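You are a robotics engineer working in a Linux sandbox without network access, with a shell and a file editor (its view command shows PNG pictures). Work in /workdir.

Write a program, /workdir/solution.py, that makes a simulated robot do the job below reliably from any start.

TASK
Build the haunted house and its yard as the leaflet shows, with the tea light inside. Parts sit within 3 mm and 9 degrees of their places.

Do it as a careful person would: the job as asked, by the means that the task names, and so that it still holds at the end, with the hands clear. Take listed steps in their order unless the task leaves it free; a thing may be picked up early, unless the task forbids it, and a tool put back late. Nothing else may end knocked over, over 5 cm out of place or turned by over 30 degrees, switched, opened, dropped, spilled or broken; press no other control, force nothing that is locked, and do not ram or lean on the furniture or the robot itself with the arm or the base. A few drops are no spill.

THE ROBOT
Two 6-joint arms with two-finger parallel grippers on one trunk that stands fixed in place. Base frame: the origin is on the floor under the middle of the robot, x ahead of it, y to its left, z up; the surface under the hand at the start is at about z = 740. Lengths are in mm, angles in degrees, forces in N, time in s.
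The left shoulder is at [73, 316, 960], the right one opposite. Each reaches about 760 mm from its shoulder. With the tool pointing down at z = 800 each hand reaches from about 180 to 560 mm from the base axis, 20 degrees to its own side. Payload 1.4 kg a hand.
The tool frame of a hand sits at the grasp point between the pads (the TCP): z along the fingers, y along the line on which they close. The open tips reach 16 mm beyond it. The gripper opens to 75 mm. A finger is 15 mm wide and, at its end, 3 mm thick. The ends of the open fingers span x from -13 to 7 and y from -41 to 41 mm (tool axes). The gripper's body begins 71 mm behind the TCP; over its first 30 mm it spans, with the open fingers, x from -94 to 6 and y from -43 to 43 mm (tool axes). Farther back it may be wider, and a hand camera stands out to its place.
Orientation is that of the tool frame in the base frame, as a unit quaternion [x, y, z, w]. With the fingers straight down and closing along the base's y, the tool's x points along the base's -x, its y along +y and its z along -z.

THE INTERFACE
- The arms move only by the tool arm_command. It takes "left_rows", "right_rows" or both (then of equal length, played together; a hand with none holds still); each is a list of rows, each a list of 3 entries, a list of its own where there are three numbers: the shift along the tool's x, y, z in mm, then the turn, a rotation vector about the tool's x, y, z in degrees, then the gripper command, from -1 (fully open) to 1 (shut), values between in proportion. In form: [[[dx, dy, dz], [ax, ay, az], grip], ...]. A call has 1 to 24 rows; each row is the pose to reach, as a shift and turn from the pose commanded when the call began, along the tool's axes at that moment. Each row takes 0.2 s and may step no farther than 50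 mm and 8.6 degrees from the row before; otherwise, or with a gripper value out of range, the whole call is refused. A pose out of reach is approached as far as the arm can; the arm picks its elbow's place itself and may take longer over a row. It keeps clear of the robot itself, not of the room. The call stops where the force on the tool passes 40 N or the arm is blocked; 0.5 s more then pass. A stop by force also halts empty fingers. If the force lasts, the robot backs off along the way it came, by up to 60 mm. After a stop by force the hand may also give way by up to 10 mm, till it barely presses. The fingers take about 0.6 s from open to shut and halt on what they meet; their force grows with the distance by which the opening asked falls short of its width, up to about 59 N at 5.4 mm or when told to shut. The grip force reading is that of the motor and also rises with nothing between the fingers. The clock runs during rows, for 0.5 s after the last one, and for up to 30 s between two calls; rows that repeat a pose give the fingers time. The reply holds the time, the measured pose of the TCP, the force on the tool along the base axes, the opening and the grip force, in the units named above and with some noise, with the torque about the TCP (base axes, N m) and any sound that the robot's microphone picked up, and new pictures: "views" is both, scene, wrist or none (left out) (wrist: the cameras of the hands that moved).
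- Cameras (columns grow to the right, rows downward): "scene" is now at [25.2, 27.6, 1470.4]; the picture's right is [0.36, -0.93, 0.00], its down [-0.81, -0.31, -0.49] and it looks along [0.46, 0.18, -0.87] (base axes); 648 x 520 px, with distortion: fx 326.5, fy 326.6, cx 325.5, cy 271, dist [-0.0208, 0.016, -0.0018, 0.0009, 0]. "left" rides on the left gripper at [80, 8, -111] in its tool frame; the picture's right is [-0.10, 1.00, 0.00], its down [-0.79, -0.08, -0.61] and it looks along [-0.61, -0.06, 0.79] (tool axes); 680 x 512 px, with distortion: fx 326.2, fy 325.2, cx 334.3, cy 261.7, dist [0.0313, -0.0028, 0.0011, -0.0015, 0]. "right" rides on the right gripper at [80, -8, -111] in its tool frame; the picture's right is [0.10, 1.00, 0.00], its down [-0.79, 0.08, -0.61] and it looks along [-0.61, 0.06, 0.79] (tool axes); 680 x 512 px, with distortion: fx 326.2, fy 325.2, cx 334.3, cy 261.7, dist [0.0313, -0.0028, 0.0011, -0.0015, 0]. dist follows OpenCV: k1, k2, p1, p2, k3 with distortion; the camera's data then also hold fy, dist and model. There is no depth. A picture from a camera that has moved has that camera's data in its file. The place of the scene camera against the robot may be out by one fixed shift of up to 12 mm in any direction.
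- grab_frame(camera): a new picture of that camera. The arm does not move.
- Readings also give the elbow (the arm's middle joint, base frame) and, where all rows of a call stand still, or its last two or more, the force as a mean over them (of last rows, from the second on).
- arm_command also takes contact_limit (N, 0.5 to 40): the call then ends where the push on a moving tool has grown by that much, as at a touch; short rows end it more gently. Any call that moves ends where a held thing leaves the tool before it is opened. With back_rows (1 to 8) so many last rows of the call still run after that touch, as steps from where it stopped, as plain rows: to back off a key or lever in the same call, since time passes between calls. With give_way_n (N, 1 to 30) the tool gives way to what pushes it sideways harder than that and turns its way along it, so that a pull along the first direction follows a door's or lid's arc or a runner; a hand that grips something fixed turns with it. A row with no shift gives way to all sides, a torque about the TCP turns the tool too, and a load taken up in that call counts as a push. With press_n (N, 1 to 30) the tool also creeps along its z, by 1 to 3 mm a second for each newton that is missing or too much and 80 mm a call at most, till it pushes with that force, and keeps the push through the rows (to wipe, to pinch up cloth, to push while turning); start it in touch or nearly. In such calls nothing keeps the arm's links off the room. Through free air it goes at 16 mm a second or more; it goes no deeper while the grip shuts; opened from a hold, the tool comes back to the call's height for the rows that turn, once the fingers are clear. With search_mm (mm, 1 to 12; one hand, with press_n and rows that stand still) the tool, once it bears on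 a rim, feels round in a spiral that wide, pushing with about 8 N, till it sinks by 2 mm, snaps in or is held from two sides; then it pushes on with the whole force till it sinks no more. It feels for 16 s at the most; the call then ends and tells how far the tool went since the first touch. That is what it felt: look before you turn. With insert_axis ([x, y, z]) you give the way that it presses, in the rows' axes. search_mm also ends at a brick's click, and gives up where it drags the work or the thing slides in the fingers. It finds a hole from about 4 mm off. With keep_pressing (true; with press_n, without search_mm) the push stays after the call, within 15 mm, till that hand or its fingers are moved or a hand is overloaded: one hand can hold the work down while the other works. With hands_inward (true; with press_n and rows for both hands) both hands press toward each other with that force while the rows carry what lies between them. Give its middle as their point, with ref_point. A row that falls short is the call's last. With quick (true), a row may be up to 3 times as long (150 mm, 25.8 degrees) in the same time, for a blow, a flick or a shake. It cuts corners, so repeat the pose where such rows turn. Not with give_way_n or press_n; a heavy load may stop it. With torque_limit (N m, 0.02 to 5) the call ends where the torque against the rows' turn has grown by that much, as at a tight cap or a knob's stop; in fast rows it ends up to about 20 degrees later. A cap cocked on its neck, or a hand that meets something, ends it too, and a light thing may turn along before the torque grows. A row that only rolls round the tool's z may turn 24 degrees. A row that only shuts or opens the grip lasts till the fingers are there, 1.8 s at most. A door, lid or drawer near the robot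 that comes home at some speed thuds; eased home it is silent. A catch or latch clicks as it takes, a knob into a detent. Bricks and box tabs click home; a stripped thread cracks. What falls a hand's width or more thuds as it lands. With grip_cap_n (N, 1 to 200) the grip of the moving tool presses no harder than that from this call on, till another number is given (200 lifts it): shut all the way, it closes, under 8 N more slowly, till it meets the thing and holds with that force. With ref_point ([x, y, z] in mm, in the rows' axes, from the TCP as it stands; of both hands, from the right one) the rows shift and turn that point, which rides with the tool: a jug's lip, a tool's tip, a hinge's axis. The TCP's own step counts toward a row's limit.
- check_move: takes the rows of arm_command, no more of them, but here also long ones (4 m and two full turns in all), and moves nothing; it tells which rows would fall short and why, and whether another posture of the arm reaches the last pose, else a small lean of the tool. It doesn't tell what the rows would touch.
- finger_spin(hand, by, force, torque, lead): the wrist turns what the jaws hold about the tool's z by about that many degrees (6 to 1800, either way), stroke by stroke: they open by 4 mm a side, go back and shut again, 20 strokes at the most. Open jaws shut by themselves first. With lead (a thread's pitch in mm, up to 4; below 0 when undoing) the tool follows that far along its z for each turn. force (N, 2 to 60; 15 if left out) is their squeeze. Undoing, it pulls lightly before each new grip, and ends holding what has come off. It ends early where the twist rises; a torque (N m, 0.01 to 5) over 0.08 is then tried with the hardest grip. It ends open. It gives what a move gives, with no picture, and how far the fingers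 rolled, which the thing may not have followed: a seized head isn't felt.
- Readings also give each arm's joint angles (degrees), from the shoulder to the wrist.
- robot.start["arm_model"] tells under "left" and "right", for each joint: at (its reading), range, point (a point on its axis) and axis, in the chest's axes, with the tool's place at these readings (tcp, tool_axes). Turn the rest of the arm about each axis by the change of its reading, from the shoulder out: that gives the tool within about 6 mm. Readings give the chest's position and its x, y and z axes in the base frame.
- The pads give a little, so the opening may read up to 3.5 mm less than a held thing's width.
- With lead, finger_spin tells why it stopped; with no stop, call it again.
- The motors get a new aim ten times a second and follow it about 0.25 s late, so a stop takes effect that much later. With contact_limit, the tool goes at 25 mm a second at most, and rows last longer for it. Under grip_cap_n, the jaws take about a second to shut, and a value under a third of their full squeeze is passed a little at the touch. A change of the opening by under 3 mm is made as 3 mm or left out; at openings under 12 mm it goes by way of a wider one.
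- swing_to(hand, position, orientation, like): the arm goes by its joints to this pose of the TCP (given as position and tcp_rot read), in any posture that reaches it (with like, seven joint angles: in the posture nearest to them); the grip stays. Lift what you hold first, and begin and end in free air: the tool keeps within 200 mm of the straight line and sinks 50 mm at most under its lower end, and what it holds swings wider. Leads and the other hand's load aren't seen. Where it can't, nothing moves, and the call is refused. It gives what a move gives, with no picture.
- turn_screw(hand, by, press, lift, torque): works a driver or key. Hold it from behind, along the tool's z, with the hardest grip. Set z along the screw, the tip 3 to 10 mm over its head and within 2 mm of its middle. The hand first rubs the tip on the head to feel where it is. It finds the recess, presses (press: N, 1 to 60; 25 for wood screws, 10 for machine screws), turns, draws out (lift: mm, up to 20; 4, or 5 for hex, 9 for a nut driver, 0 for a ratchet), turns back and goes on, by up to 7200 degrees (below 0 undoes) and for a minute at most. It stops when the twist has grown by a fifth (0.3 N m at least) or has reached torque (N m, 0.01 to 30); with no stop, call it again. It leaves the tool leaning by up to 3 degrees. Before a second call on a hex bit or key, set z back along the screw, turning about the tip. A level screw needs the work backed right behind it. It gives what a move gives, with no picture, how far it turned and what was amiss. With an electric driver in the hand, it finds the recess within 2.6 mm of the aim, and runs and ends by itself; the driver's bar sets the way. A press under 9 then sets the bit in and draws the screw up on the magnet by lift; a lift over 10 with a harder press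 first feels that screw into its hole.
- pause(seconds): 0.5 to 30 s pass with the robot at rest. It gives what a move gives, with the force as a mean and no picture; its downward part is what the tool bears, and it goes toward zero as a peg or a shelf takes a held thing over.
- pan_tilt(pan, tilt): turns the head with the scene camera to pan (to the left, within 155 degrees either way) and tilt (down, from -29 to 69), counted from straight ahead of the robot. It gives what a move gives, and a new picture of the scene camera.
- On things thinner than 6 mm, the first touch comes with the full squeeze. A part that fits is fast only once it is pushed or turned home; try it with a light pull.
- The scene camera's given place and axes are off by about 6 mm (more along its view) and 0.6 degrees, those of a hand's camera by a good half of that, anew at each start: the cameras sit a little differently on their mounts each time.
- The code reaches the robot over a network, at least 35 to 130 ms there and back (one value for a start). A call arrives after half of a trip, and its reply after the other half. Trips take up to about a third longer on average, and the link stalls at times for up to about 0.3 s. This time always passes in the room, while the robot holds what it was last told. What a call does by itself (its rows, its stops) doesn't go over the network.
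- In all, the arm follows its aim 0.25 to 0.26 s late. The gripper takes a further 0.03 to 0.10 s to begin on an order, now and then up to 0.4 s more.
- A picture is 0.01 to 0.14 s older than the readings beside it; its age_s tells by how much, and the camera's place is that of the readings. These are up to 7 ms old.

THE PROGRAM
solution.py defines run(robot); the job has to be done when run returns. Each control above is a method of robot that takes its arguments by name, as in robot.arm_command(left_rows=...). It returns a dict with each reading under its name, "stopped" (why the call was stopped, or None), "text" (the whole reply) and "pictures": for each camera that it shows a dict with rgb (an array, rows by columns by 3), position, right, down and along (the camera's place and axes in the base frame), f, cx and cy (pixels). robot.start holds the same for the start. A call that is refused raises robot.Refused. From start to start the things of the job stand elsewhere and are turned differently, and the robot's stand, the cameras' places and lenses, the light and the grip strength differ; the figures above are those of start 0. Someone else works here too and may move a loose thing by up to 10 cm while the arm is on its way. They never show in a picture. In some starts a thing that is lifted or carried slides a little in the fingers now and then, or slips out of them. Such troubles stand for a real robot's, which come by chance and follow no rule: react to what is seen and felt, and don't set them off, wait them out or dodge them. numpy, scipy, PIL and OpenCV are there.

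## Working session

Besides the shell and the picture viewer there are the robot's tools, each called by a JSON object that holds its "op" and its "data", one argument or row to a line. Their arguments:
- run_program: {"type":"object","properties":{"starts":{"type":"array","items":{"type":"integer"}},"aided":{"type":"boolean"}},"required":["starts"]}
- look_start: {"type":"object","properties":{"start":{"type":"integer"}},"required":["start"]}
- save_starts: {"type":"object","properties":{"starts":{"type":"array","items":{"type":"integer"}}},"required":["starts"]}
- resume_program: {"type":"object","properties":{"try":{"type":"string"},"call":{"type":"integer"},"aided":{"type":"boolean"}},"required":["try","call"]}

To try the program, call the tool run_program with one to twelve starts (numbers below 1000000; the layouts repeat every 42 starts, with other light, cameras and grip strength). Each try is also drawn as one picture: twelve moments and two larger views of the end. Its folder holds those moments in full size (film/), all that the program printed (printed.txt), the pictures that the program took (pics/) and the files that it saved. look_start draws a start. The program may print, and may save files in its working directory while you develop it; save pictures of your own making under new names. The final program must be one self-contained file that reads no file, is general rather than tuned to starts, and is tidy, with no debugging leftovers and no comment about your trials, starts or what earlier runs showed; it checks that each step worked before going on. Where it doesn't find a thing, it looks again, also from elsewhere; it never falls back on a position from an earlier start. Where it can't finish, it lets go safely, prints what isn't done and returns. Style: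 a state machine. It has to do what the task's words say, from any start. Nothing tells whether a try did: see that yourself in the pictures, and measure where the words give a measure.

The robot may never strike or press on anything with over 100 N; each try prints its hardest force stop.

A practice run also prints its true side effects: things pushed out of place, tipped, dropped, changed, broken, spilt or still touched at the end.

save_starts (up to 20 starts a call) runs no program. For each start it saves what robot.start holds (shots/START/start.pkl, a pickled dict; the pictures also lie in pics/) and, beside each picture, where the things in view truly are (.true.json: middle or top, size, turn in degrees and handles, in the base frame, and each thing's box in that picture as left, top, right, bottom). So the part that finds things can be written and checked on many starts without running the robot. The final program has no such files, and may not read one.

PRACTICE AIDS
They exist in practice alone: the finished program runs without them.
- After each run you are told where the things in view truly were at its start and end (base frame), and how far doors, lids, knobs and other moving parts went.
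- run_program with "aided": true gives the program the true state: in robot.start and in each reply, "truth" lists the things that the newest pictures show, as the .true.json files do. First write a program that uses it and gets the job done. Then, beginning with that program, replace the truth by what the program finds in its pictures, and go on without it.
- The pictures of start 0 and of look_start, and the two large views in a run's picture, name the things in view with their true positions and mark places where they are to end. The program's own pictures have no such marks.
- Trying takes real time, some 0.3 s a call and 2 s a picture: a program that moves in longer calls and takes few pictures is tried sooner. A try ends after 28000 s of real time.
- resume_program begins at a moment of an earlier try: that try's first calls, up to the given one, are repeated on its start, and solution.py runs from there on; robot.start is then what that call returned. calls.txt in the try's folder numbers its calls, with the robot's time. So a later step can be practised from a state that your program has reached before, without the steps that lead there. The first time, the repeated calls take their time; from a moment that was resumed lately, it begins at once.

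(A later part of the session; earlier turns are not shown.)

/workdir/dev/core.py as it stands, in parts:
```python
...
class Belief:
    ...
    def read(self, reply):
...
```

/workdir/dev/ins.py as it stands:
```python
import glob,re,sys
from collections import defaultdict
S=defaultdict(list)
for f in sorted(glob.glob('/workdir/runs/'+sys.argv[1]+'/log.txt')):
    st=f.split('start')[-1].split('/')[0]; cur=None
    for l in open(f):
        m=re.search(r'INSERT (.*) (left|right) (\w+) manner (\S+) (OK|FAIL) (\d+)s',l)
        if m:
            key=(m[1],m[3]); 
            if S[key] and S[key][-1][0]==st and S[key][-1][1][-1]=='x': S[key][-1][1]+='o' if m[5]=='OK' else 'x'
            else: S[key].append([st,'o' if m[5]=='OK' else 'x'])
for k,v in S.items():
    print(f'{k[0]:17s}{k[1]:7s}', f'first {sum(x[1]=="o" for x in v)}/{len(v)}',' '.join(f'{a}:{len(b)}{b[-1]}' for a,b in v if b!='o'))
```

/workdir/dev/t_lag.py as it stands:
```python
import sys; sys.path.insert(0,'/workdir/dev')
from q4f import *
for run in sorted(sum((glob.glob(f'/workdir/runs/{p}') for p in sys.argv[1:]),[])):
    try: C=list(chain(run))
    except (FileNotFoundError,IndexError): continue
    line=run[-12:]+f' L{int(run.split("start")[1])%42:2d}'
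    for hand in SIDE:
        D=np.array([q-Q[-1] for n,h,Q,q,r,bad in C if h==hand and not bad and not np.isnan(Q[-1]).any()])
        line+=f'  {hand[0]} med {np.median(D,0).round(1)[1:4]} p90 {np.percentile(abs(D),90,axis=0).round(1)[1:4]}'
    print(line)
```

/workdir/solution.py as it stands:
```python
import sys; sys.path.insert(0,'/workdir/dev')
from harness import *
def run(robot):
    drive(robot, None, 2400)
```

{"op": "run_program", "data": {
  "starts": [775,793,761,759,772,790,780,764,785,777,784,792]
}}

```text
start 775: the program ran to its end; ended at 960 s after 605 calls; force stops 0; side effects: none; picture: runs/051_start775/film.png
truly, at the start (base frame, mm): yard base middle [457.0, 163.0, 746.0], turned -94.0 degrees; side wall middle [377.0, 503.0, 783.0], turned -88.0 degrees; side wall middle [382.0, 367.0, 783.0], turned -88.0 degrees; window gable middle [542.0, 373.0, 805.0], turned -88.0 degrees; door gable middle [537.0, 508.0, 805.0], turned -88.0 degrees; chimney ridge middle [313.0, 487.0, 775.0], turned -88.0 degrees; bat cutout middle [317.0, 353.0, 765.0], turned -88.0 degrees; forked tree middle [452.0, 498.0, 800.0], turned -88.0 degrees; tall tree middle [457.0, 378.0, 805.0], turned -88.0 degrees; gravestone cutout middle [465.0, -9.0, 768.0], turned -89.0 degrees; gravestone cutout middle [467.0, -144.0, 768.0], turned -89.0 degrees; ghost cutout middle [466.0, -79.0, 777.0], turned -89.0 degrees; yard pumpkin middle [469.0, -212.0, 770.0], turned -89.0 degrees; picket fence middle [536.0, -52.0, 767.0], turned -89.0 degrees; picket fence middle [538.0, -172.0, 767.0], turned -89.0 degrees; roof board middle [294.0, -28.0, 763.0], turned -1.0 degrees
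truly, at the end (base frame, mm): yard base middle [391.0, 167.0, 746.0], turned -84.0 degrees; side wall middle [424.0, 248.0, 783.0], turned 6.0 degrees; side wall middle [434.0, 165.0, 783.0], turned 6.0 degrees; window gable middle [471.0, 211.0, 806.0], turned -84.0 degrees; door gable middle [387.0, 202.0, 806.0], turned -84.0 degrees; chimney ridge middle [420.0, 206.0, 875.0], turned 6.0 degrees; bat cutout middle [367.0, 200.0, 880.0], turned -84.0 degrees; forked tree middle [454.0, 100.0, 800.0], turned -84.0 degrees; tall tree middle [454.0, 100.0, 813.0], turned 7.0 degrees; gravestone cutout middle [379.0, 117.0, 768.0], turned -84.0 degrees; gravestone cutout middle [384.0, 74.0, 768.0], turned -83.0 degrees; ghost cutout middle [330.0, 246.0, 777.0], turned -83.0 degrees; yard pumpkin middle [336.0, 139.0, 770.0], turned -84.0 degrees; picket fence middle [288.0, 226.0, 768.0], turned -84.0 degrees; picket fence middle [304.0, 87.0, 768.0], turned -84.0 degrees; roof board middle [433.0, 166.0, 848.0], turned -84.0 degrees
960 The haunted house and its yard are built.

start 793: the program ran to its end; ended at 941 s after 596 calls; force stops 0; side effects: none; picture: runs/051_start793/film.png
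truly, at the start (base frame, mm): yard base middle [491.0, 167.0, 746.0], turned -87.0 degrees; side wall middle [388.0, 502.0, 783.0], turned -89.0 degrees; side wall middle [390.0, 366.0, 783.0], turned -89.0 degrees; window gable middle [550.0, 369.0, 805.0], turned -89.0 degrees; door gable middle [548.0, 505.0, 805.0], turned -89.0 degrees; chimney ridge middle [323.0, 488.0, 775.0], turned -89.0 degrees; bat cutout middle [325.0, 353.0, 765.0], turned -89.0 degrees; forked tree middle [463.0, 495.0, 800.0], turned -89.0 degrees; tall tree middle [465.0, 376.0, 805.0], turned -89.0 degrees; gravestone cutout middle [462.0, -17.0, 768.0], turned -93.0 degrees; gravestone cutout middle [455.0, -152.0, 768.0], turned -93.0 degrees; ghost cutout middle [459.0, -87.0, 777.0], turned -93.0 degrees; yard pumpkin middle [452.0, -220.0, 770.0], turned -93.0 degrees; picket fence middle [530.0, -66.0, 767.0], turned -93.0 degrees; picket fence middle [524.0, -185.0, 767.0], turned -93.0 degrees; roof board middle [330.0, -20.0, 763.0], turned 79.0 degrees
truly, at the end (base frame, mm): yard base middle [430.0, 169.0, 746.0], turned -96.0 degrees; side wall middle [480.0, 241.0, 783.0], turned -6.0 degrees; side wall middle [471.0, 158.0, 783.0], turned -6.0 degrees; window gable middle [517.0, 195.0, 806.0], turned -96.0 degrees; door gable middle [434.0, 204.0, 806.0], turned -96.0 degrees; chimney ridge middle [466.0, 200.0, 875.0], turned -6.0 degrees; bat cutout middle [414.0, 206.0, 880.0], turned -98.0 degrees; forked tree middle [477.0, 90.0, 800.0], turned -96.0 degrees; tall tree middle [477.0, 90.0, 813.0], turned -6.0 degrees; gravestone cutout middle [407.0, 123.0, 768.0], turned -96.0 degrees; gravestone cutout middle [403.0, 80.0, 768.0], turned -96.0 degrees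; ghost cutout middle [387.0, 259.0, 777.0], turned -96.0 degrees; yard pumpkin middle [370.0, 153.0, 770.0], turned -96.0 degrees; picket fence middle [342.0, 249.0, 768.0], turned -96.0 degrees; picket fence middle [327.0, 110.0, 768.0], turned -96.0 degrees; roof board middle [472.0, 159.0, 848.0], turned -96.0 degrees
941 The haunted house and its yard are built.

start 761: the program ran to its end; ended at 1290 s after 835 calls; force stops 0; side effects: none; picture: runs/051_start761/film.png
truly, at the start (base frame, mm): yard base middle [450.0, 128.0, 746.0], turned -177.0 degrees; side wall middle [439.0, 464.0, 783.0], turned -88.0 degrees; side wall middle [443.0, 328.0, 783.0], turned -88.0 degrees; window gable middle [603.0, 333.0, 805.0], turned -88.0 degrees; door gable middle [599.0, 469.0, 805.0], turned -88.0 degrees; chimney ridge middle [374.0, 449.0, 775.0], turned -88.0 degrees; bat cutout middle [378.0, 314.0, 765.0], turned -88.0 degrees; forked tree middle [514.0, 458.0, 800.0], turned -88.0 degrees; tall tree middle [518.0, 338.0, 805.0], turned -88.0 degrees; gravestone cutout middle [525.0, -62.0, 768.0], turned -99.0 degrees; gravestone cutout middle [505.0, -196.0, 768.0], turned -99.0 degrees; ghost cutout middle [515.0, -131.0, 777.0], turned -99.0 degrees; yard pumpkin middle [494.0, -263.0, 770.0], turned -99.0 degrees; picket fence middle [588.0, -117.0, 767.0], turned -99.0 degrees; picket fence middle [569.0, -236.0, 767.0], turned -99.0 degrees; roof board middle [422.0, -76.0, 763.0], turned -99.0 degrees
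truly, at the end (base frame, mm): yard base middle [387.0, 107.0, 746.0], turned -178.0 degrees; side wall middle [466.0, 68.0, 783.0], turned -87.0 degrees; side wall middle [382.0, 64.0, 783.0], turned -87.0 degrees; window gable middle [425.0, 24.0, 806.0], turned -178.0 degrees; door gable middle [422.0, 108.0, 806.0], turned -178.0 degrees; chimney ridge middle [423.0, 76.0, 875.0], turned -87.0 degrees; bat cutout middle [420.0, 128.0, 880.0], turned -177.0 degrees; forked tree middle [315.0, 49.0, 800.0], turned -178.0 degrees; tall tree middle [315.0, 49.0, 813.0], turned -88.0 degrees; gravestone cutout middle [338.0, 123.0, 768.0], turned -177.0 degrees; gravestone cutout middle [294.0, 121.0, 768.0], turned -178.0 degrees; ghost cutout middle [470.0, 162.0, 777.0], turned -177.0 degrees; yard pumpkin middle [362.0, 164.0, 770.0], turned -178.0 degrees; picket fence middle [453.0, 206.0, 768.0], turned -178.0 degrees; picket fence middle [313.0, 200.0, 768.0], turned -177.0 degrees; roof board middle [464.0, 68.0, 848.0], turned 3.0 degrees
1290 The haunted house and its yard are built.

start 759: the program ran to its end; ended at 1212 s after 785 calls; force stops 0; side effects: none; picture: runs/051_start759/film.png
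truly, at the start (base frame, mm): yard base middle [503.0, 67.0, 746.0], turned -86.0 degrees; side wall middle [435.0, 413.0, 783.0], turned -88.0 degrees; side wall middle [439.0, 277.0, 783.0], turned -88.0 degrees; window gable middle [599.0, 282.0, 805.0], turned -88.0 degrees; door gable middle [595.0, 418.0, 805.0], turned -88.0 degrees; chimney ridge middle [371.0, 398.0, 775.0], turned -88.0 degrees; bat cutout middle [374.0, 264.0, 765.0], turned -88.0 degrees; forked tree middle [511.0, 407.0, 800.0], turned -88.0 degrees; tall tree middle [514.0, 287.0, 805.0], turned -88.0 degrees; gravestone cutout middle [515.0, -104.0, 768.0], turned -86.0 degrees; gravestone cutout middle [523.0, -239.0, 768.0], turned -86.0 degrees; ghost cutout middle [519.0, -174.0, 777.0], turned -86.0 degrees; yard pumpkin middle [528.0, -307.0, 770.0], turned -86.0 degrees; picket fence middle [587.0, -144.0, 767.0], turned -86.0 degrees; picket fence middle [595.0, -264.0, 767.0], turned -86.0 degrees; roof board middle [417.0, -140.0, 763.0], turned -86.0 degrees
truly, at the end (base frame, mm): yard base middle [498.0, 68.0, 746.0], turned -85.0 degrees; side wall middle [534.0, 148.0, 783.0], turned 4.0 degrees; side wall middle [541.0, 65.0, 783.0], turned 4.0 degrees; window gable middle [579.0, 110.0, 806.0], turned -85.0 degrees; door gable middle [495.0, 103.0, 806.0], turned -85.0 degrees; chimney ridge middle [528.0, 106.0, 875.0], turned 4.0 degrees; bat cutout middle [476.0, 102.0, 880.0], turned -85.0 degrees; forked tree middle [559.0, -1.0, 800.0], turned -85.0 degrees; tall tree middle [559.0, -1.0, 813.0], turned 5.0 degrees; gravestone cutout middle [484.0, 19.0, 768.0], turned -86.0 degrees; gravestone cutout middle [488.0, -25.0, 768.0], turned -85.0 degrees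; ghost cutout middle [440.0, 149.0, 777.0], turned -86.0 degrees; yard pumpkin middle [442.0, 41.0, 770.0], turned -86.0 degrees; picket fence middle [397.0, 130.0, 768.0], turned -85.0 degrees; picket fence middle [408.0, -9.0, 768.0], turned -85.0 degrees; roof board middle [541.0, 66.0, 848.0], turned -86.0 degrees
116 pick: the tea light is not where it was
138 pick: the tea light is not where it was
1212 The haunted house and its yard are built.

start 772: the program ran to its end; ended at 1025 s after 683 calls; force stops 0; side effects: none; picture: runs/051_start772/film.png
truly, at the start (base frame, mm): yard base middle [496.0, 60.0, 746.0], turned -85.0 degrees; side wall middle [388.0, 416.0, 783.0], turned -92.0 degrees; side wall middle [383.0, 280.0, 783.0], turned -92.0 degrees; window gable middle [543.0, 275.0, 805.0], turned -92.0 degrees; door gable middle [548.0, 410.0, 805.0], turned -92.0 degrees; chimney ridge middle [322.0, 405.0, 775.0], turned -92.0 degrees; bat cutout middle [318.0, 271.0, 765.0], turned -92.0 degrees; forked tree middle [463.0, 406.0, 800.0], turned -92.0 degrees; tall tree middle [458.0, 286.0, 805.0], turned -92.0 degrees; gravestone cutout middle [466.0, -113.0, 768.0], turned -90.0 degrees; gravestone cutout middle [467.0, -248.0, 768.0], turned -90.0 degrees; ghost cutout middle [467.0, -183.0, 777.0], turned -90.0 degrees; yard pumpkin middle [468.0, -316.0, 770.0], turned -90.0 degrees; picket fence middle [537.0, -157.0, 767.0], turned -90.0 degrees; picket fence middle [537.0, -277.0, 767.0], turned -90.0 degrees; roof board middle [334.0, -94.0, 763.0], turned -114.0 degrees
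truly, at the end (base frame, mm): yard base middle [494.0, 61.0, 746.0], turned -84.0 degrees; side wall middle [528.0, 142.0, 783.0], turned 6.0 degrees; side wall middle [536.0, 58.0, 783.0], turned 6.0 degrees; window gable middle [574.0, 104.0, 806.0], turned -84.0 degrees; door gable middle [490.0, 96.0, 806.0], turned -84.0 degrees; chimney ridge middle [523.0, 99.0, 875.0], turned 6.0 degrees; bat cutout middle [470.0, 93.0, 880.0], turned -87.0 degrees; forked tree middle [556.0, -7.0, 800.0], turned -84.0 degrees; tall tree middle [556.0, -8.0, 813.0], turned 5.0 degrees; gravestone cutout middle [481.0, 11.0, 768.0], turned -84.0 degrees; gravestone cutout middle [485.0, -32.0, 768.0], turned -84.0 degrees; ghost cutout middle [434.0, 141.0, 777.0], turned -84.0 degrees; yard pumpkin middle [438.0, 33.0, 770.0], turned -85.0 degrees; picket fence middle [391.0, 121.0, 768.0], turned -84.0 degrees; picket fence middle [405.0, -18.0, 768.0], turned -84.0 degrees; roof board middle [536.0, 59.0, 848.0], turned -84.0 degrees
1024 The haunted house and its yard are built.

start 790: the program ran to its end; ended at 963 s after 642 calls; force stops 0; side effects: none; picture: runs/051_start790/film.png
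truly, at the start (base frame, mm): yard base middle [471.0, 51.0, 746.0], turned -92.0 degrees; side wall middle [382.0, 400.0, 783.0], turned -86.0 degrees; side wall middle [391.0, 264.0, 783.0], turned -86.0 degrees; window gable middle [551.0, 275.0, 805.0], turned -86.0 degrees; door gable middle [542.0, 411.0, 805.0], turned -86.0 degrees; chimney ridge middle [318.0, 382.0, 775.0], turned -86.0 degrees; bat cutout middle [327.0, 248.0, 765.0], turned -86.0 degrees; forked tree middle [458.0, 397.0, 800.0], turned -86.0 degrees; tall tree middle [466.0, 277.0, 805.0], turned -86.0 degrees; gravestone cutout middle [442.0, -108.0, 768.0], turned -90.0 degrees; gravestone cutout middle [442.0, -243.0, 768.0], turned -90.0 degrees; ghost cutout middle [442.0, -178.0, 777.0], turned -90.0 degrees; yard pumpkin middle [442.0, -311.0, 770.0], turned -90.0 degrees; picket fence middle [512.0, -153.0, 767.0], turned -90.0 degrees; picket fence middle [512.0, -273.0, 767.0], turned -90.0 degrees; roof board middle [342.0, -138.0, 763.0], turned -90.0 degrees
truly, at the end (base frame, mm): yard base middle [469.0, 51.0, 746.0], turned -92.0 degrees; side wall middle [513.0, 127.0, 783.0], turned -2.0 degrees; side wall middle [511.0, 43.0, 783.0], turned -2.0 degrees; window gable middle [554.0, 83.0, 806.0], turned -92.0 degrees; door gable middle [470.0, 86.0, 806.0], turned -92.0 degrees; chimney ridge middle [502.0, 85.0, 875.0], turned -2.0 degrees; bat cutout middle [450.0, 87.0, 880.0], turned -92.0 degrees; forked tree middle [521.0, -25.0, 800.0], turned -92.0 degrees; tall tree middle [521.0, -25.0, 813.0], turned -2.0 degrees; gravestone cutout middle [449.0, 4.0, 768.0], turned -92.0 degrees; gravestone cutout middle [448.0, -40.0, 768.0], turned -92.0 degrees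; ghost cutout middle [420.0, 138.0, 777.0], turned -92.0 degrees; yard pumpkin middle [410.0, 31.0, 770.0], turned -92.0 degrees; picket fence middle [375.0, 124.0, 768.0], turned -92.0 degrees; picket fence middle [370.0, -16.0, 768.0], turned -92.0 degrees; roof board middle [510.0, 44.0, 848.0], turned -92.0 degrees
962 The haunted house and its yard are built.

start 780: the program ran to its end; ended at 1283 s after 736 calls; force stops 0; side effects: none; picture: runs/051_start780/film.png
truly, at the start (base frame, mm): yard base middle [443.0, 115.0, 746.0], turned 178.0 degrees; side wall middle [381.0, 453.0, 783.0], turned -88.0 degrees; side wall middle [386.0, 317.0, 783.0], turned -88.0 degrees; window gable middle [546.0, 323.0, 805.0], turned -88.0 degrees; door gable middle [541.0, 459.0, 805.0], turned -88.0 degrees; chimney ridge middle [316.0, 437.0, 775.0], turned -88.0 degrees; bat cutout middle [322.0, 302.0, 765.0], turned -88.0 degrees; forked tree middle [456.0, 448.0, 800.0], turned -88.0 degrees; tall tree middle [461.0, 328.0, 805.0], turned -88.0 degrees; gravestone cutout middle [470.0, -67.0, 768.0], turned -88.0 degrees; gravestone cutout middle [476.0, -202.0, 768.0], turned -88.0 degrees; ghost cutout middle [473.0, -137.0, 777.0], turned -88.0 degrees; yard pumpkin middle [479.0, -270.0, 770.0], turned -88.0 degrees; picket fence middle [542.0, -109.0, 767.0], turned -88.0 degrees; picket fence middle [547.0, -229.0, 767.0], turned -88.0 degrees; roof board middle [362.0, -68.0, 763.0], turned -110.0 degrees
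truly, at the end (base frame, mm): yard base middle [394.0, 91.0, 746.0], turned 177.0 degrees; side wall middle [469.0, 45.0, 783.0], turned -93.0 degrees; side wall middle [385.0, 49.0, 783.0], turned -93.0 degrees; window gable middle [425.0, 5.0, 806.0], turned 177.0 degrees; door gable middle [429.0, 89.0, 806.0], turned 177.0 degrees; chimney ridge middle [427.0, 56.0, 875.0], turned -93.0 degrees; bat cutout middle [430.0, 109.0, 880.0], turned 178.0 degrees; forked tree middle [317.0, 40.0, 800.0], turned 177.0 degrees; tall tree middle [317.0, 40.0, 813.0], turned -93.0 degrees; gravestone cutout middle [347.0, 111.0, 768.0], turned 177.0 degrees; gravestone cutout middle [303.0, 114.0, 768.0], turned 177.0 degrees; ghost cutout middle [482.0, 138.0, 777.0], turned 177.0 degrees; yard pumpkin middle [375.0, 150.0, 770.0], turned 177.0 degrees; picket fence middle [469.0, 183.0, 768.0], turned -3.0 degrees; picket fence middle [330.0, 191.0, 768.0], turned 177.0 degrees; roof board middle [386.0, 49.0, 848.0], turned 177.0 degrees
1283 The haunted house and its yard are built.

start 764: the program ran to its end; ended at 902 s after 579 calls; force stops 0; side effects: none; picture: runs/051_start764/film.png
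truly, at the start (base frame, mm): yard base middle [475.0, 10.0, 746.0], turned -90.0 degrees; side wall middle [393.0, 349.0, 783.0], turned -90.0 degrees; side wall middle [393.0, 213.0, 783.0], turned -90.0 degrees; window gable middle [553.0, 213.0, 805.0], turned -90.0 degrees; door gable middle [553.0, 349.0, 805.0], turned -90.0 degrees; chimney ridge middle [328.0, 336.0, 775.0], turned -90.0 degrees; bat cutout middle [328.0, 202.0, 765.0], turned -90.0 degrees; forked tree middle [468.0, 341.0, 800.0], turned -90.0 degrees; tall tree middle [468.0, 221.0, 805.0], turned -90.0 degrees; gravestone cutout middle [465.0, -160.0, 768.0], turned -90.0 degrees; gravestone cutout middle [465.0, -295.0, 768.0], turned -90.0 degrees; ghost cutout middle [465.0, -230.0, 777.0], turned -90.0 degrees; yard pumpkin middle [465.0, -363.0, 770.0], turned -90.0 degrees; picket fence middle [535.0, -205.0, 767.0], turned -90.0 degrees; picket fence middle [535.0, -325.0, 767.0], turned -90.0 degrees; roof board middle [387.0, -138.0, 763.0], turned -83.0 degrees
truly, at the end (base frame, mm): yard base middle [473.0, 10.0, 746.0], turned -90.0 degrees; side wall middle [515.0, 87.0, 783.0], turned 0.0 degrees; side wall middle [515.0, 3.0, 783.0], turned 0.0 degrees; window gable middle [557.0, 45.0, 806.0], turned -90.0 degrees; door gable middle [473.0, 46.0, 806.0], turned -90.0 degrees; chimney ridge middle [506.0, 45.0, 875.0], turned 0.0 degrees; bat cutout middle [453.0, 45.0, 880.0], turned -90.0 degrees; forked tree middle [528.0, -64.0, 800.0], turned -90.0 degrees; tall tree middle [528.0, -64.0, 813.0], turned 0.0 degrees; gravestone cutout middle [455.0, -38.0, 768.0], turned -90.0 degrees; gravestone cutout middle [455.0, -81.0, 768.0], turned -90.0 degrees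; ghost cutout middle [421.0, 96.0, 777.0], turned -90.0 degrees; yard pumpkin middle [415.0, -12.0, 770.0], turned -90.0 degrees; picket fence middle [377.0, 81.0, 768.0], turned -90.0 degrees; picket fence middle [377.0, -59.0, 768.0], turned -90.0 degrees; roof board middle [515.0, 86.0, 848.0], turned 90.0 degrees
902 The haunted house and its yard are built.

start 785: the program ran to its end; ended at 1199 s after 779 calls; force stops 0; side effects: none; picture: runs/051_start785/film.png
truly, at the start (base frame, mm): yard base middle [491.0, 109.0, 746.0], turned -95.0 degrees; side wall middle [375.0, 459.0, 783.0], turned -91.0 degrees; side wall middle [372.0, 323.0, 783.0], turned -91.0 degrees; window gable middle [532.0, 320.0, 805.0], turned -91.0 degrees; door gable middle [535.0, 456.0, 805.0], turned -91.0 degrees; chimney ridge middle [310.0, 447.0, 775.0], turned -91.0 degrees; bat cutout middle [307.0, 313.0, 765.0], turned -91.0 degrees; forked tree middle [450.0, 450.0, 800.0], turned -91.0 degrees; tall tree middle [447.0, 330.0, 805.0], turned -91.0 degrees; gravestone cutout middle [456.0, -74.0, 768.0], turned -90.0 degrees; gravestone cutout middle [455.0, -209.0, 768.0], turned -90.0 degrees; ghost cutout middle [455.0, -144.0, 777.0], turned -90.0 degrees; yard pumpkin middle [454.0, -277.0, 770.0], turned -90.0 degrees; picket fence middle [526.0, -120.0, 767.0], turned -90.0 degrees; picket fence middle [525.0, -240.0, 767.0], turned -90.0 degrees; roof board middle [300.0, -100.0, 763.0], turned 100.0 degrees
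truly, at the end (base frame, mm): yard base middle [491.0, 110.0, 746.0], turned -95.0 degrees; side wall middle [540.0, 182.0, 783.0], turned 175.0 degrees; side wall middle [532.0, 99.0, 783.0], turned -5.0 degrees; window gable middle [578.0, 137.0, 806.0], turned -95.0 degrees; door gable middle [494.0, 145.0, 806.0], turned -95.0 degrees; chimney ridge middle [527.0, 141.0, 875.0], turned -6.0 degrees; bat cutout middle [474.0, 147.0, 880.0], turned -96.0 degrees; forked tree middle [539.0, 31.0, 800.0], turned -95.0 degrees; tall tree middle [539.0, 31.0, 813.0], turned -5.0 degrees; gravestone cutout middle [469.0, 63.0, 768.0], turned -95.0 degrees; gravestone cutout middle [465.0, 20.0, 768.0], turned -95.0 degrees; ghost cutout middle [447.0, 199.0, 777.0], turned -95.0 degrees; yard pumpkin middle [431.0, 93.0, 770.0], turned -95.0 degrees; picket fence middle [402.0, 188.0, 768.0], turned -95.0 degrees; picket fence middle [389.0, 49.0, 768.0], turned -95.0 degrees; roof board middle [532.0, 100.0, 848.0], turned -96.0 degrees
1199 The haunted house and its yard are built.

start 777: the program ran to its end; ended at 887 s after 613 calls; force stops 0; side effects: none; picture: runs/051_start777/film.png
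truly, at the start (base frame, mm): yard base middle [455.0, 168.0, 746.0], turned -89.0 degrees; side wall middle [339.0, 518.0, 783.0], turned -92.0 degrees; side wall middle [333.0, 382.0, 783.0], turned -92.0 degrees; window gable middle [493.0, 376.0, 805.0], turned -92.0 degrees; door gable middle [499.0, 512.0, 805.0], turned -92.0 degrees; chimney ridge middle [273.0, 508.0, 775.0], turned -92.0 degrees; bat cutout middle [268.0, 373.0, 765.0], turned -92.0 degrees; forked tree middle [413.0, 507.0, 800.0], turned -92.0 degrees; tall tree middle [409.0, 387.0, 805.0], turned -92.0 degrees; gravestone cutout middle [415.0, -10.0, 768.0], turned -90.0 degrees; gravestone cutout middle [415.0, -145.0, 768.0], turned -90.0 degrees; ghost cutout middle [415.0, -80.0, 777.0], turned -90.0 degrees; yard pumpkin middle [415.0, -213.0, 770.0], turned -90.0 degrees; picket fence middle [485.0, -55.0, 767.0], turned -90.0 degrees; picket fence middle [485.0, -175.0, 767.0], turned -90.0 degrees; roof board middle [309.0, -25.0, 763.0], turned 170.0 degrees
truly, at the end (base frame, mm): yard base middle [449.0, 170.0, 746.0], turned -87.0 degrees; side wall middle [488.0, 249.0, 783.0], turned -177.0 degrees; side wall middle [491.0, 165.0, 783.0], turned 3.0 degrees; window gable middle [531.0, 209.0, 806.0], turned -87.0 degrees; door gable middle [447.0, 205.0, 806.0], turned -87.0 degrees; chimney ridge middle [480.0, 206.0, 875.0], turned 3.0 degrees; bat cutout middle [428.0, 204.0, 880.0], turned -91.0 degrees; forked tree middle [508.0, 99.0, 800.0], turned 93.0 degrees; tall tree middle [508.0, 99.0, 813.0], turned 3.0 degrees; gravestone cutout middle [433.0, 121.0, 768.0], turned -87.0 degrees; gravestone cutout middle [435.0, 77.0, 768.0], turned -88.0 degrees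; ghost cutout middle [393.0, 252.0, 777.0], turned -87.0 degrees; yard pumpkin middle [392.0, 145.0, 770.0], turned -87.0 degrees; picket fence middle [350.0, 235.0, 768.0], turned -87.0 degrees; picket fence middle [357.0, 96.0, 768.0], turned -87.0 degrees; roof board middle [488.0, 247.0, 848.0], turned 93.0 degrees
887 The haunted house and its yard are built.

start 784: the program ran to its end; ended at 1123 s after 705 calls; force stops 0; side effects: none; picture: runs/051_start784/film.png
truly, at the start (base frame, mm): yard base middle [551.0, 17.0, 746.0], turned -96.0 degrees; side wall middle [433.0, 367.0, 783.0], turned -91.0 degrees; side wall middle [431.0, 231.0, 783.0], turned -91.0 degrees; window gable middle [591.0, 230.0, 805.0], turned -91.0 degrees; door gable middle [593.0, 366.0, 805.0], turned -91.0 degrees; chimney ridge middle [368.0, 354.0, 775.0], turned -91.0 degrees; bat cutout middle [366.0, 220.0, 765.0], turned -91.0 degrees; forked tree middle [508.0, 359.0, 800.0], turned -91.0 degrees; tall tree middle [506.0, 239.0, 805.0], turned -91.0 degrees; gravestone cutout middle [514.0, -164.0, 768.0], turned -90.0 degrees; gravestone cutout middle [515.0, -299.0, 768.0], turned -90.0 degrees; ghost cutout middle [514.0, -234.0, 777.0], turned -90.0 degrees; yard pumpkin middle [515.0, -367.0, 770.0], turned -90.0 degrees; picket fence middle [584.0, -209.0, 767.0], turned -90.0 degrees; picket fence middle [585.0, -329.0, 767.0], turned -90.0 degrees; roof board middle [357.0, -172.0, 763.0], turned -80.0 degrees
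truly, at the end (base frame, mm): yard base middle [429.0, 16.0, 746.0], turned -95.0 degrees; side wall middle [478.0, 89.0, 783.0], turned -6.0 degrees; side wall middle [470.0, 5.0, 783.0], turned -6.0 degrees; window gable middle [516.0, 43.0, 806.0], turned -96.0 degrees; door gable middle [432.0, 51.0, 806.0], turned -95.0 degrees; chimney ridge middle [464.0, 48.0, 875.0], turned -5.0 degrees; bat cutout middle [412.0, 53.0, 880.0], turned -95.0 degrees; forked tree middle [476.0, -63.0, 800.0], turned -95.0 degrees; tall tree middle [476.0, -63.0, 813.0], turned -5.0 degrees; gravestone cutout middle [406.0, -30.0, 768.0], turned -95.0 degrees; gravestone cutout middle [402.0, -74.0, 768.0], turned -95.0 degrees; ghost cutout middle [385.0, 106.0, 777.0], turned -95.0 degrees; yard pumpkin middle [369.0, 0.0, 770.0], turned -95.0 degrees; picket fence middle [340.0, 95.0, 768.0], turned -96.0 degrees; picket fence middle [326.0, -44.0, 768.0], turned -95.0 degrees; roof board middle [469.0, 7.0, 848.0], turned -96.0 degrees
106 pick: the tea light is not where it was
1123 The haunted house and its yard are built.

start 792: the program ran to its end; ended at 1067 s after 657 calls; force stops 0; side effects: none; picture: runs/051_start792/film.png
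truly, at the start (base frame, mm): yard base middle [500.0, 108.0, 746.0], turned -89.0 degrees; side wall middle [385.0, 454.0, 783.0], turned -93.0 degrees; side wall middle [379.0, 318.0, 783.0], turned -93.0 degrees; window gable middle [539.0, 311.0, 805.0], turned -93.0 degrees; door gable middle [545.0, 447.0, 805.0], turned -93.0 degrees; chimney ridge middle [320.0, 443.0, 775.0], turned -93.0 degrees; bat cutout middle [314.0, 309.0, 765.0], turned -93.0 degrees; forked tree middle [460.0, 443.0, 800.0], turned -93.0 degrees; tall tree middle [454.0, 323.0, 805.0], turned -93.0 degrees; gravestone cutout middle [472.0, -55.0, 768.0], turned -92.0 degrees; gravestone cutout middle [467.0, -190.0, 768.0], turned -92.0 degrees; ghost cutout middle [469.0, -125.0, 777.0], turned -92.0 degrees; yard pumpkin middle [464.0, -258.0, 770.0], turned -92.0 degrees; picket fence middle [540.0, -102.0, 767.0], turned -92.0 degrees; picket fence middle [536.0, -222.0, 767.0], turned -92.0 degrees; roof board middle [318.0, -35.0, 763.0], turned 157.0 degrees
truly, at the end (base frame, mm): yard base middle [381.0, 109.0, 746.0], turned -97.0 degrees; side wall middle [432.0, 181.0, 783.0], turned -7.0 degrees; side wall middle [422.0, 97.0, 783.0], turned -7.0 degrees; window gable middle [468.0, 134.0, 806.0], turned -97.0 degrees; door gable middle [385.0, 144.0, 806.0], turned -97.0 degrees; chimney ridge middle [417.0, 140.0, 875.0], turned -7.0 degrees; bat cutout middle [365.0, 146.0, 880.0], turned -99.0 degrees; forked tree middle [426.0, 29.0, 800.0], turned -97.0 degrees; tall tree middle [426.0, 29.0, 813.0], turned -7.0 degrees; gravestone cutout middle [357.0, 64.0, 768.0], turned -97.0 degrees; gravestone cutout middle [352.0, 20.0, 768.0], turned -97.0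 degrees; ghost cutout middle [340.0, 200.0, 777.0], turned -97.0 degrees; yard pumpkin middle [320.0, 94.0, 770.0], turned -97.0 degrees; picket fence middle [294.0, 190.0, 768.0], turned -97.0 degrees; picket fence middle [277.0, 52.0, 768.0], turned -97.0 degrees; roof board middle [422.0, 99.0, 848.0], turned -97.0 degrees
408 pick: the left roof board is not where it was
1067 The haunted house and its yard are built.
```

```bash
cd /workdir/dev; python3 ins.py '051_*' | cut -c1-220 | tail -40; ls /workdir/runs/051_start775 | grep -v "^fit_\|^ck_"; ls /workdir/runs/051_start775/film
```

```text
tea light        flat    first 3/3 
tea light        recess  first 12/12 
left wall        slot    first 12/12 
right wall       slot    first 12/12 
window gable     slot    first 4/4 
window gable     lap     first 12/12 
door gable       lap     first 12/12 
ridge            lap     first 12/12 
left roof board  flat    first 7/7 
left roof board  pegs    first 11/12 785:2o
right roof board pegs    first 11/12 780:3o
bat              lap     first 12/12 
forked tree      slot    first 18/18 
tall tree        lap     first 12/12 
left gravestone  slot    first 13/14 761:3o
right gravestone slot    first 12/12 
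pumpkin          slot    first 21/22 764:2o
ghost            slot    first 17/17 
left fence       slot    first 13/13 
right fence      slot    first 12/12 
right roof board flat    first 3/3 
ridge            slot    first 1/1 
calls.pkl
calls.txt
film
film.png
log.txt
pics
printed.txt
solution.py
00_0s.png
01_41s.png
02_92s.png
03_129s.png
04_175s.png
05_240s.png
06_361s.png
07_477s.png
08_625s.png
09_733s.png
10_860s.png
11_960s.png
```

View /workdir/runs/051_start793/film.png

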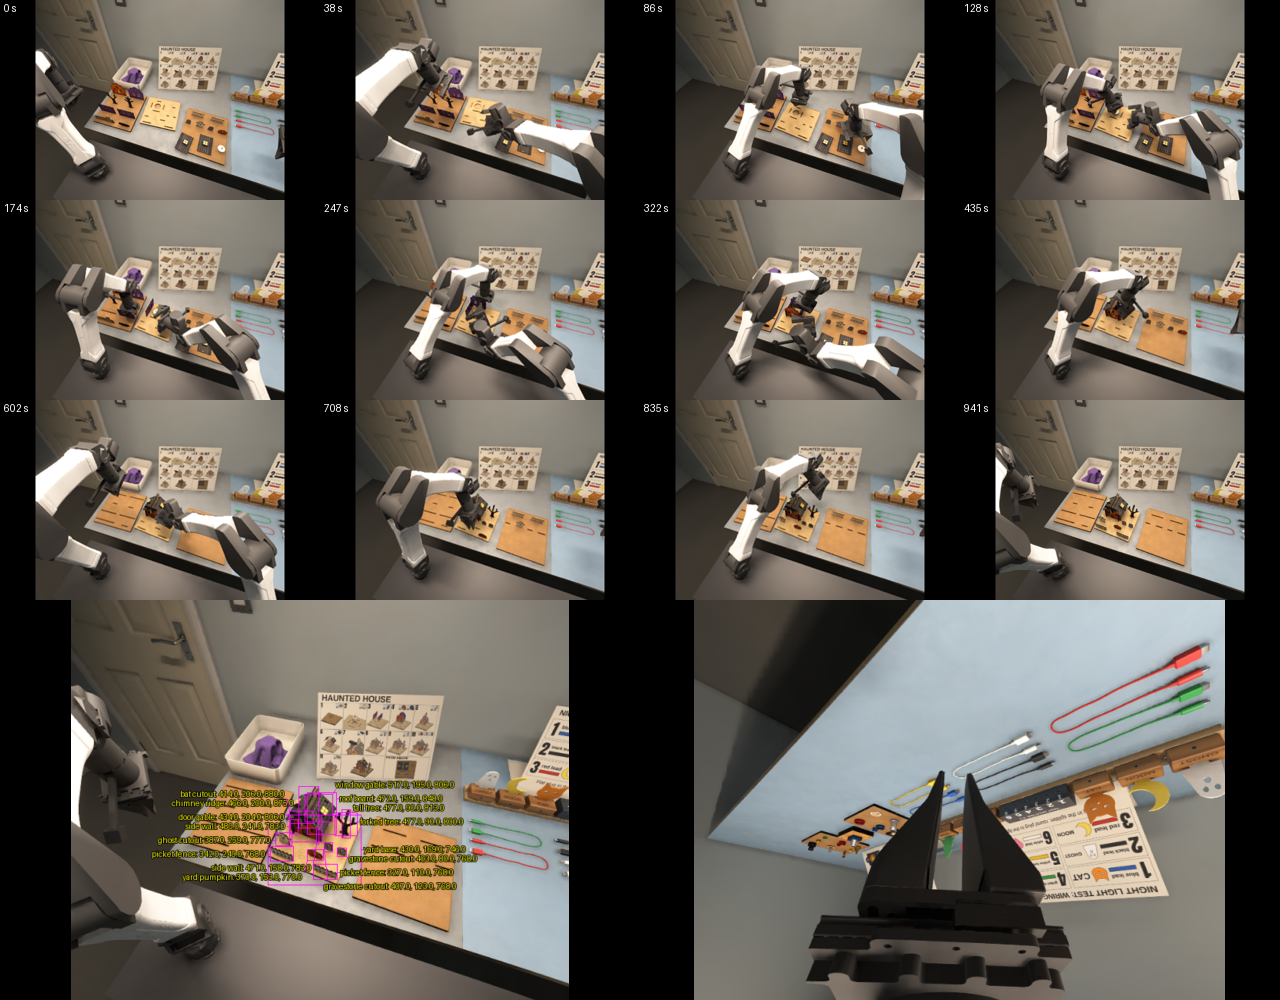

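```bash
cd /workdir/dev; for r in 759 784 792; do echo == $r; grep -n -B6 "PRINT pick" /workdir/runs/051_start$r/log.txt | grep -v "(" | cut -c1-130 | head -12; grep "at tea light\|at left roof" /workdir/runs/051_start$r/log.txt | awk '{k=$4 $5 $6 $7 $8; if(!s[k]++) print}' | cut -c1-90 | head -12; done; python3 t_lag.py '051_*' | cut -c1-120; grep -c swing_to /workdir/runs/051_*/calls.txt | tr '\n' ' '
```

```text
== 759
211- 116.5 #41       r fingers: ok sh 0.83 am 78 su 1 d [0.1 -0.0 -0.0 0.0 -0.0 -0.0]
213- 116.5 #41       r right rack: ok sh 0.88 am 241 su 0 d [-0.1 -0.5 -0.5 -0.1 0.0 0.0]
216- 116.5 #41       r tea light: NO sh 0.42 am 34 su 4 d [-0.8 0.2 -1.1 0.5 0.1 -0.0]
217: 116.5 #41 PRINT pick: the tea light is not where it was
--
283- 135.0 #52       r right rack: ok sh 0.78 am 418 su 4 d [-1.2 -1.9 -0.3 -0.2 0.1 0.2]
286- 135.0 #52       r tea light: NO sh 0.29 am 23 su 2 d [-0.6 0.2 -0.5 -0.3 0.1 -0.4]
287- 138.4 #53     r slide<take_hold rows 11 lag [0.8 -0.3 0.5] w 54.9 F [-4.9 2.7 -0.8] 
288: 138.4 #53 PRINT pick: the tea light is not where it was
   5.1 #3   at left roof board [430.0 -226.2 752.1] yaw -85.7 tilt 1.0
   5.1 #3   at tea light [347.4 -327.3 749.3] yaw 0.1 tilt 6.2
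  51.2 #26   at left roof board [425.0 -226.6 752.7] yaw -86.5 tilt 0.2
  51.2 #26   at tea light [344.4 -326.8 751.4] yaw 2.2 tilt 15.1
  87.4 #38   at left roof board [424.9 -226.4 752.7] yaw -86.4 tilt 0.2
  87.4 #38   at tea light [344.4 -326.7 751.4] yaw 2.2 tilt 15.2
 123.8 #44   at left roof board [424.9 -226.3 752.7] yaw -86.4 tilt 0.2
 123.8 #44   at tea light [341.8 -327.5 748.2] yaw 0.1 tilt 6.3
 127.4 #47   at left roof board [424.8 -226.4 752.6] yaw -86.5 tilt 0.3
 127.4 #47   at tea light [342.7 -325.3 752.7] yaw -3.0 tilt 26.7
 140.8 #55   at left roof board [424.7 -226.4 752.6] yaw -86.5 tilt 0.3
 140.8 #55   at tea light [341.0 -326.2 749.8] yaw 0.1 tilt 5.4
== 784
218- 103.5 #45       r right rack: ok sh 0.85 am 167 su 7 d [0.7 -0.8 -0.2 -0.0 -0.1 -0.1]
221- 103.5 #45       r tea light: ok sh 0.87 am 59 su 27 d [19.8 23.5 0.6 2.1 -1.1 -4.7]
222- 106.1 #46     r slide<take_hold rows 7 lag [0.9 -0.8 4.2] w 55.1 F [3.0 -0.6 -1.8] 
223: 106.1 #46 PRINT pick: the tea light is not where it was
   4.9 #3   at left roof board [422.9 -275.3 752.2] yaw -89.3 tilt 0.7
   4.9 #3   at tea light [476.5 -375.9 748.6] yaw 0.0 tilt 1.6
  55.4 #26   at left roof board [414.6 -279.3 752.0] yaw -89.7 tilt 0.7
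  55.4 #26   at tea light [465.4 -378.4 752.3] yaw -0.0 tilt 2.2
  92.9 #40   at left roof board [414.6 -279.2 752.0] yaw -89.7 tilt 0.7
  92.9 #40   at tea light [465.4 -378.3 752.3] yaw -0.0 tilt 2.2
 113.1 #49   at left roof board [414.6 -279.5 752.1] yaw -89.7 tilt 0.7
 113.1 #49   at tea light [488.5 -357.4 747.7] yaw 0.0 tilt 2.9
 117.6 #52   at tea light [485.4 -353.9 752.6] yaw 0.0 tilt 0.6
 151.3 #76   at left roof board [414.5 -279.5 752.2] yaw -89.7 tilt 0.7
 151.3 #76   at tea light [472.3 49.2 744.2] yaw -5.2 tilt 0.2
 202.2 #110   at left roof board [414.5 -279.4 752.3] yaw -89.7 tilt 0.7
== 792
905- 407.7 #245       r right rack: ok sh 0.74 am 353 su 7 d [-1.5 -0.8 -0.1 -0.0 0.1 0.3]
908- 407.7 #245       r left roof board: NO sh 0.00 am 0 su 0 d [0.0 0.0 -0.0 0.0 -0.0 -0.0]
909: 407.7 #245 PRINT pick: the left roof board is not where it was
   5.5 #3   at left roof board [354.0 -210.3 751.8] yaw 124.7 tilt 1.0
   5.5 #3   at tea light [411.6 -87.9 749.0] yaw 0.0 tilt 3.8
  53.2 #26   at left roof board [359.7 -207.2 753.0] yaw 124.7 tilt 0.3
  53.2 #26   at tea light [414.6 -85.0 752.6] yaw 0.0 tilt 0.9
 104.9 #48   at left roof board [359.9 -207.3 753.2] yaw 124.8 tilt 0.4
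 104.9 #48   at tea light [414.8 -85.1 752.7] yaw 0.0 tilt 0.8
 125.0 #62   at left roof board [359.9 -207.4 753.2] yaw 124.8 tilt 0.4
 125.0 #62   at tea light [414.7 -85.2 752.7] yaw 0.0 tilt 0.8
 132.3 #66   at tea light [414.7 -85.1 752.7] yaw 0.0 tilt 0.8
 172.3 #88   at left roof board [360.0 -207.5 753.4] yaw 124.8 tilt 0.4
 172.3 #88   at tea light [430.3 139.2 743.9] yaw -97.0 tilt 0.2
 212.1 #116   at tea light [430.3 139.8 743.9] yaw -96.9 tilt 0.2
051_start759 L 3  l med [-0.  -0.1  0.2] p90 [0.8 0.9 1. ]  r med [-0.2  0.2 -0.1] p90 [0.9 0.7 0.8]
051_start761 L 5  l med [-0.3  0.1  0. ] p90 [1.  0.9 0.8]  r med [ 0.  -0.1  0.1] p90 [0.9 0.8 0.8]
051_start764 L 8  l med [-0.1 -0.   0. ] p90 [0.9 0.9 1. ]  r med [-0.1  0.  -0. ] p90 [0.9 0.6 0.8]
051_start772 L16  l med [-0.2  0.1 -0. ] p90 [0.8 0.8 0.9]  r med [-0.1  0.2 -0.1] p90 [0.8 0.7 0.7]
051_start775 L19  l med [-0.  -0.1  0.1] p90 [0.7 0.6 0.7]  r med [-0.3  0.2  0. ] p90 [0.9 0.7 0.7]
051_start777 L21  l med [-0.  -0.2  0.2] p90 [0.8 0.8 0.8]  r med [-0.1 -0.1  0.1] p90 [0.9 0.8 0.9]
051_start780 L24  l med [-0.3  0.2 -0.2] p90 [1.  1.  0.9]  r med [-0.1 -0.   0. ] p90 [0.8 0.7 0.7]
051_start784 L28  l med [-0.3  0.2 -0.1] p90 [0.8 0.8 0.8]  r med [-0.3  0.1  0.1] p90 [0.8 0.6 0.8]
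051_start785 L29  l med [-0.3  0.3 -0.2] p90 [1.1 1.2 0.9]  r med [-0.3  0.1  0.1] p90 [0.9 0.8 1. ]
051_start790 L34  l med [-0.1 -0.1  0.2] p90 [0.9 1.  0.9]  r med [-0.3  0.1  0.1] p90 [1.  0.7 0.9]
051_start792 L36  l med [-0.  -0.1  0.1] p90 [0.9 0.9 0.8]  r med [-0.1  0.   0.2] p90 [1.  0.8 0.9]
051_start793 L37  l med [-0.2 -0.   0. ] p90 [0.8 0.7 0.6]  r med [-0.2  0.1  0.1] p90 [0.8 0.6 0.6]
/workdir/runs/051_start759/calls.txt:0 /workdir/runs/051_start761/calls.txt:0 /workdir/runs/051_start764/calls.txt:0 /workdir/runs/051_start772/calls.txt:0 /workdir/runs/051_start775/calls.txt:0 /workdir/runs/051_start777/calls.txt:0 /workdir/runs/051_start780/calls.txt:0 /workdir/runs/051_start784/calls.txt:0 /workdir/runs/051_start785/calls.txt:0 /workdir/runs/051_start790/calls.txt:0 /workdir/runs/051_start792/calls.txt:0 /workdir/runs/051_start793/calls.txt:0 
```

```bash
cd /workdir/dev; wc core.py; awk 'length>132' core.py | wc -l; awk '{print length}' core.py | sort -n | tail -2; sed -n 1,60p core.py; grep -n "#" core.py | grep -v "# ---" | cut -c1-170 | sed -n 1,200p | grep -iE "start|run|trial|try|earlier|debug|todo|xxx|layout|seen in|was " 
```

```text
  2762  16363 137194 core.py
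0
131
132
"""Builds the haunted house and its yard from the kit, in the leaflet's order, with the tea light inside.

The pieces' outlines are fitted to the pictures; one Kalman filter learns from these fits where the things
are and how the arms' readings err. One hand takes each piece and leads it into its joint, while the other
hand's camera watches. `Job`, at the end of the file, is the state machine.
"""

import copy
import itertools
import math
from collections import Counter
from contextlib import suppress
from dataclasses import dataclass, replace
from enum import Enum, auto
from functools import cached_property, lru_cache

import cv2
import numpy as np
from scipy.sparse.csgraph import dijkstra
from scipy.spatial import ConvexHull
from scipy.spatial.transform import Rotation

# --------------------------------------------------------------------------
# Poses (4 x 4 matrices; mm and degrees)
# --------------------------------------------------------------------------


def turn(axis, degrees):
    """Turn about a coordinate axis; an array of angles gives an array of poses."""
    angle = np.radians(degrees)
    i, j = (axis + 1) % 3, (axis + 2) % 3
    T = np.zeros(np.shape(angle) + (4, 4))
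    T[..., axis, axis] = T[..., 3, 3] = 1
    T[..., i, i] = T[..., j, j] = np.cos(angle)
    T[..., j, i] = np.sin(angle)
    T[..., i, j] = -T[..., j, i]
    return T


def shift(x=0.0, y=0.0, z=0.0):
    T = np.eye(4)
    T[:3, 3] = x, y, z
    return T


def twist(v):
    """Pose from a shift and a rotation vector (six numbers, or rows of six)."""
    v = np.asarray(v, float)
    T = np.zeros(v.shape[:-1] + (4, 4))
    if v.ndim == 1:
        T[:3, :3] = cv2.Rodrigues(np.radians(v[3:]))[0]
    else:
        T[:, :3, :3] = Rotation.from_rotvec(v[:, 3:], degrees=True).as_matrix()
    T[..., :3, 3] = v[..., :3]
    T[..., 3, 3] = 1
    return T


def untwist(T):
    vector = Rotation.from_matrix(T[..., :3, :3]).as_rotvec(degrees=True)
1113:    amount: float  # of edge that was found
1114:    surprise: float  # squared distance from what was expected, in standard deviations
```

```bash
cd /workdir; cp dev/core.py dev/final_051.py; cp dev/core.py /workdir/solution.py; wc -l solution.py; python -c "import ast;ast.parse(open('solution.py').read());print('ok')"; grep -n "open(\|import \|pickle\|imwrite\|np.save\|truth" solution.py | head -30
```

```text
2762 solution.py
ok
8:import copy
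9:import itertools
10:import math
11:from collections import Counter
12:from contextlib import suppress
13:from dataclasses import dataclass, replace
14:from enum import Enum, auto
15:from functools import cached_property, lru_cache
17:import cv2
18:import numpy as np
19:from scipy.sparse.csgraph import dijkstra
20:from scipy.spatial import ConvexHull
21:from scipy.spatial.transform import Rotation
```

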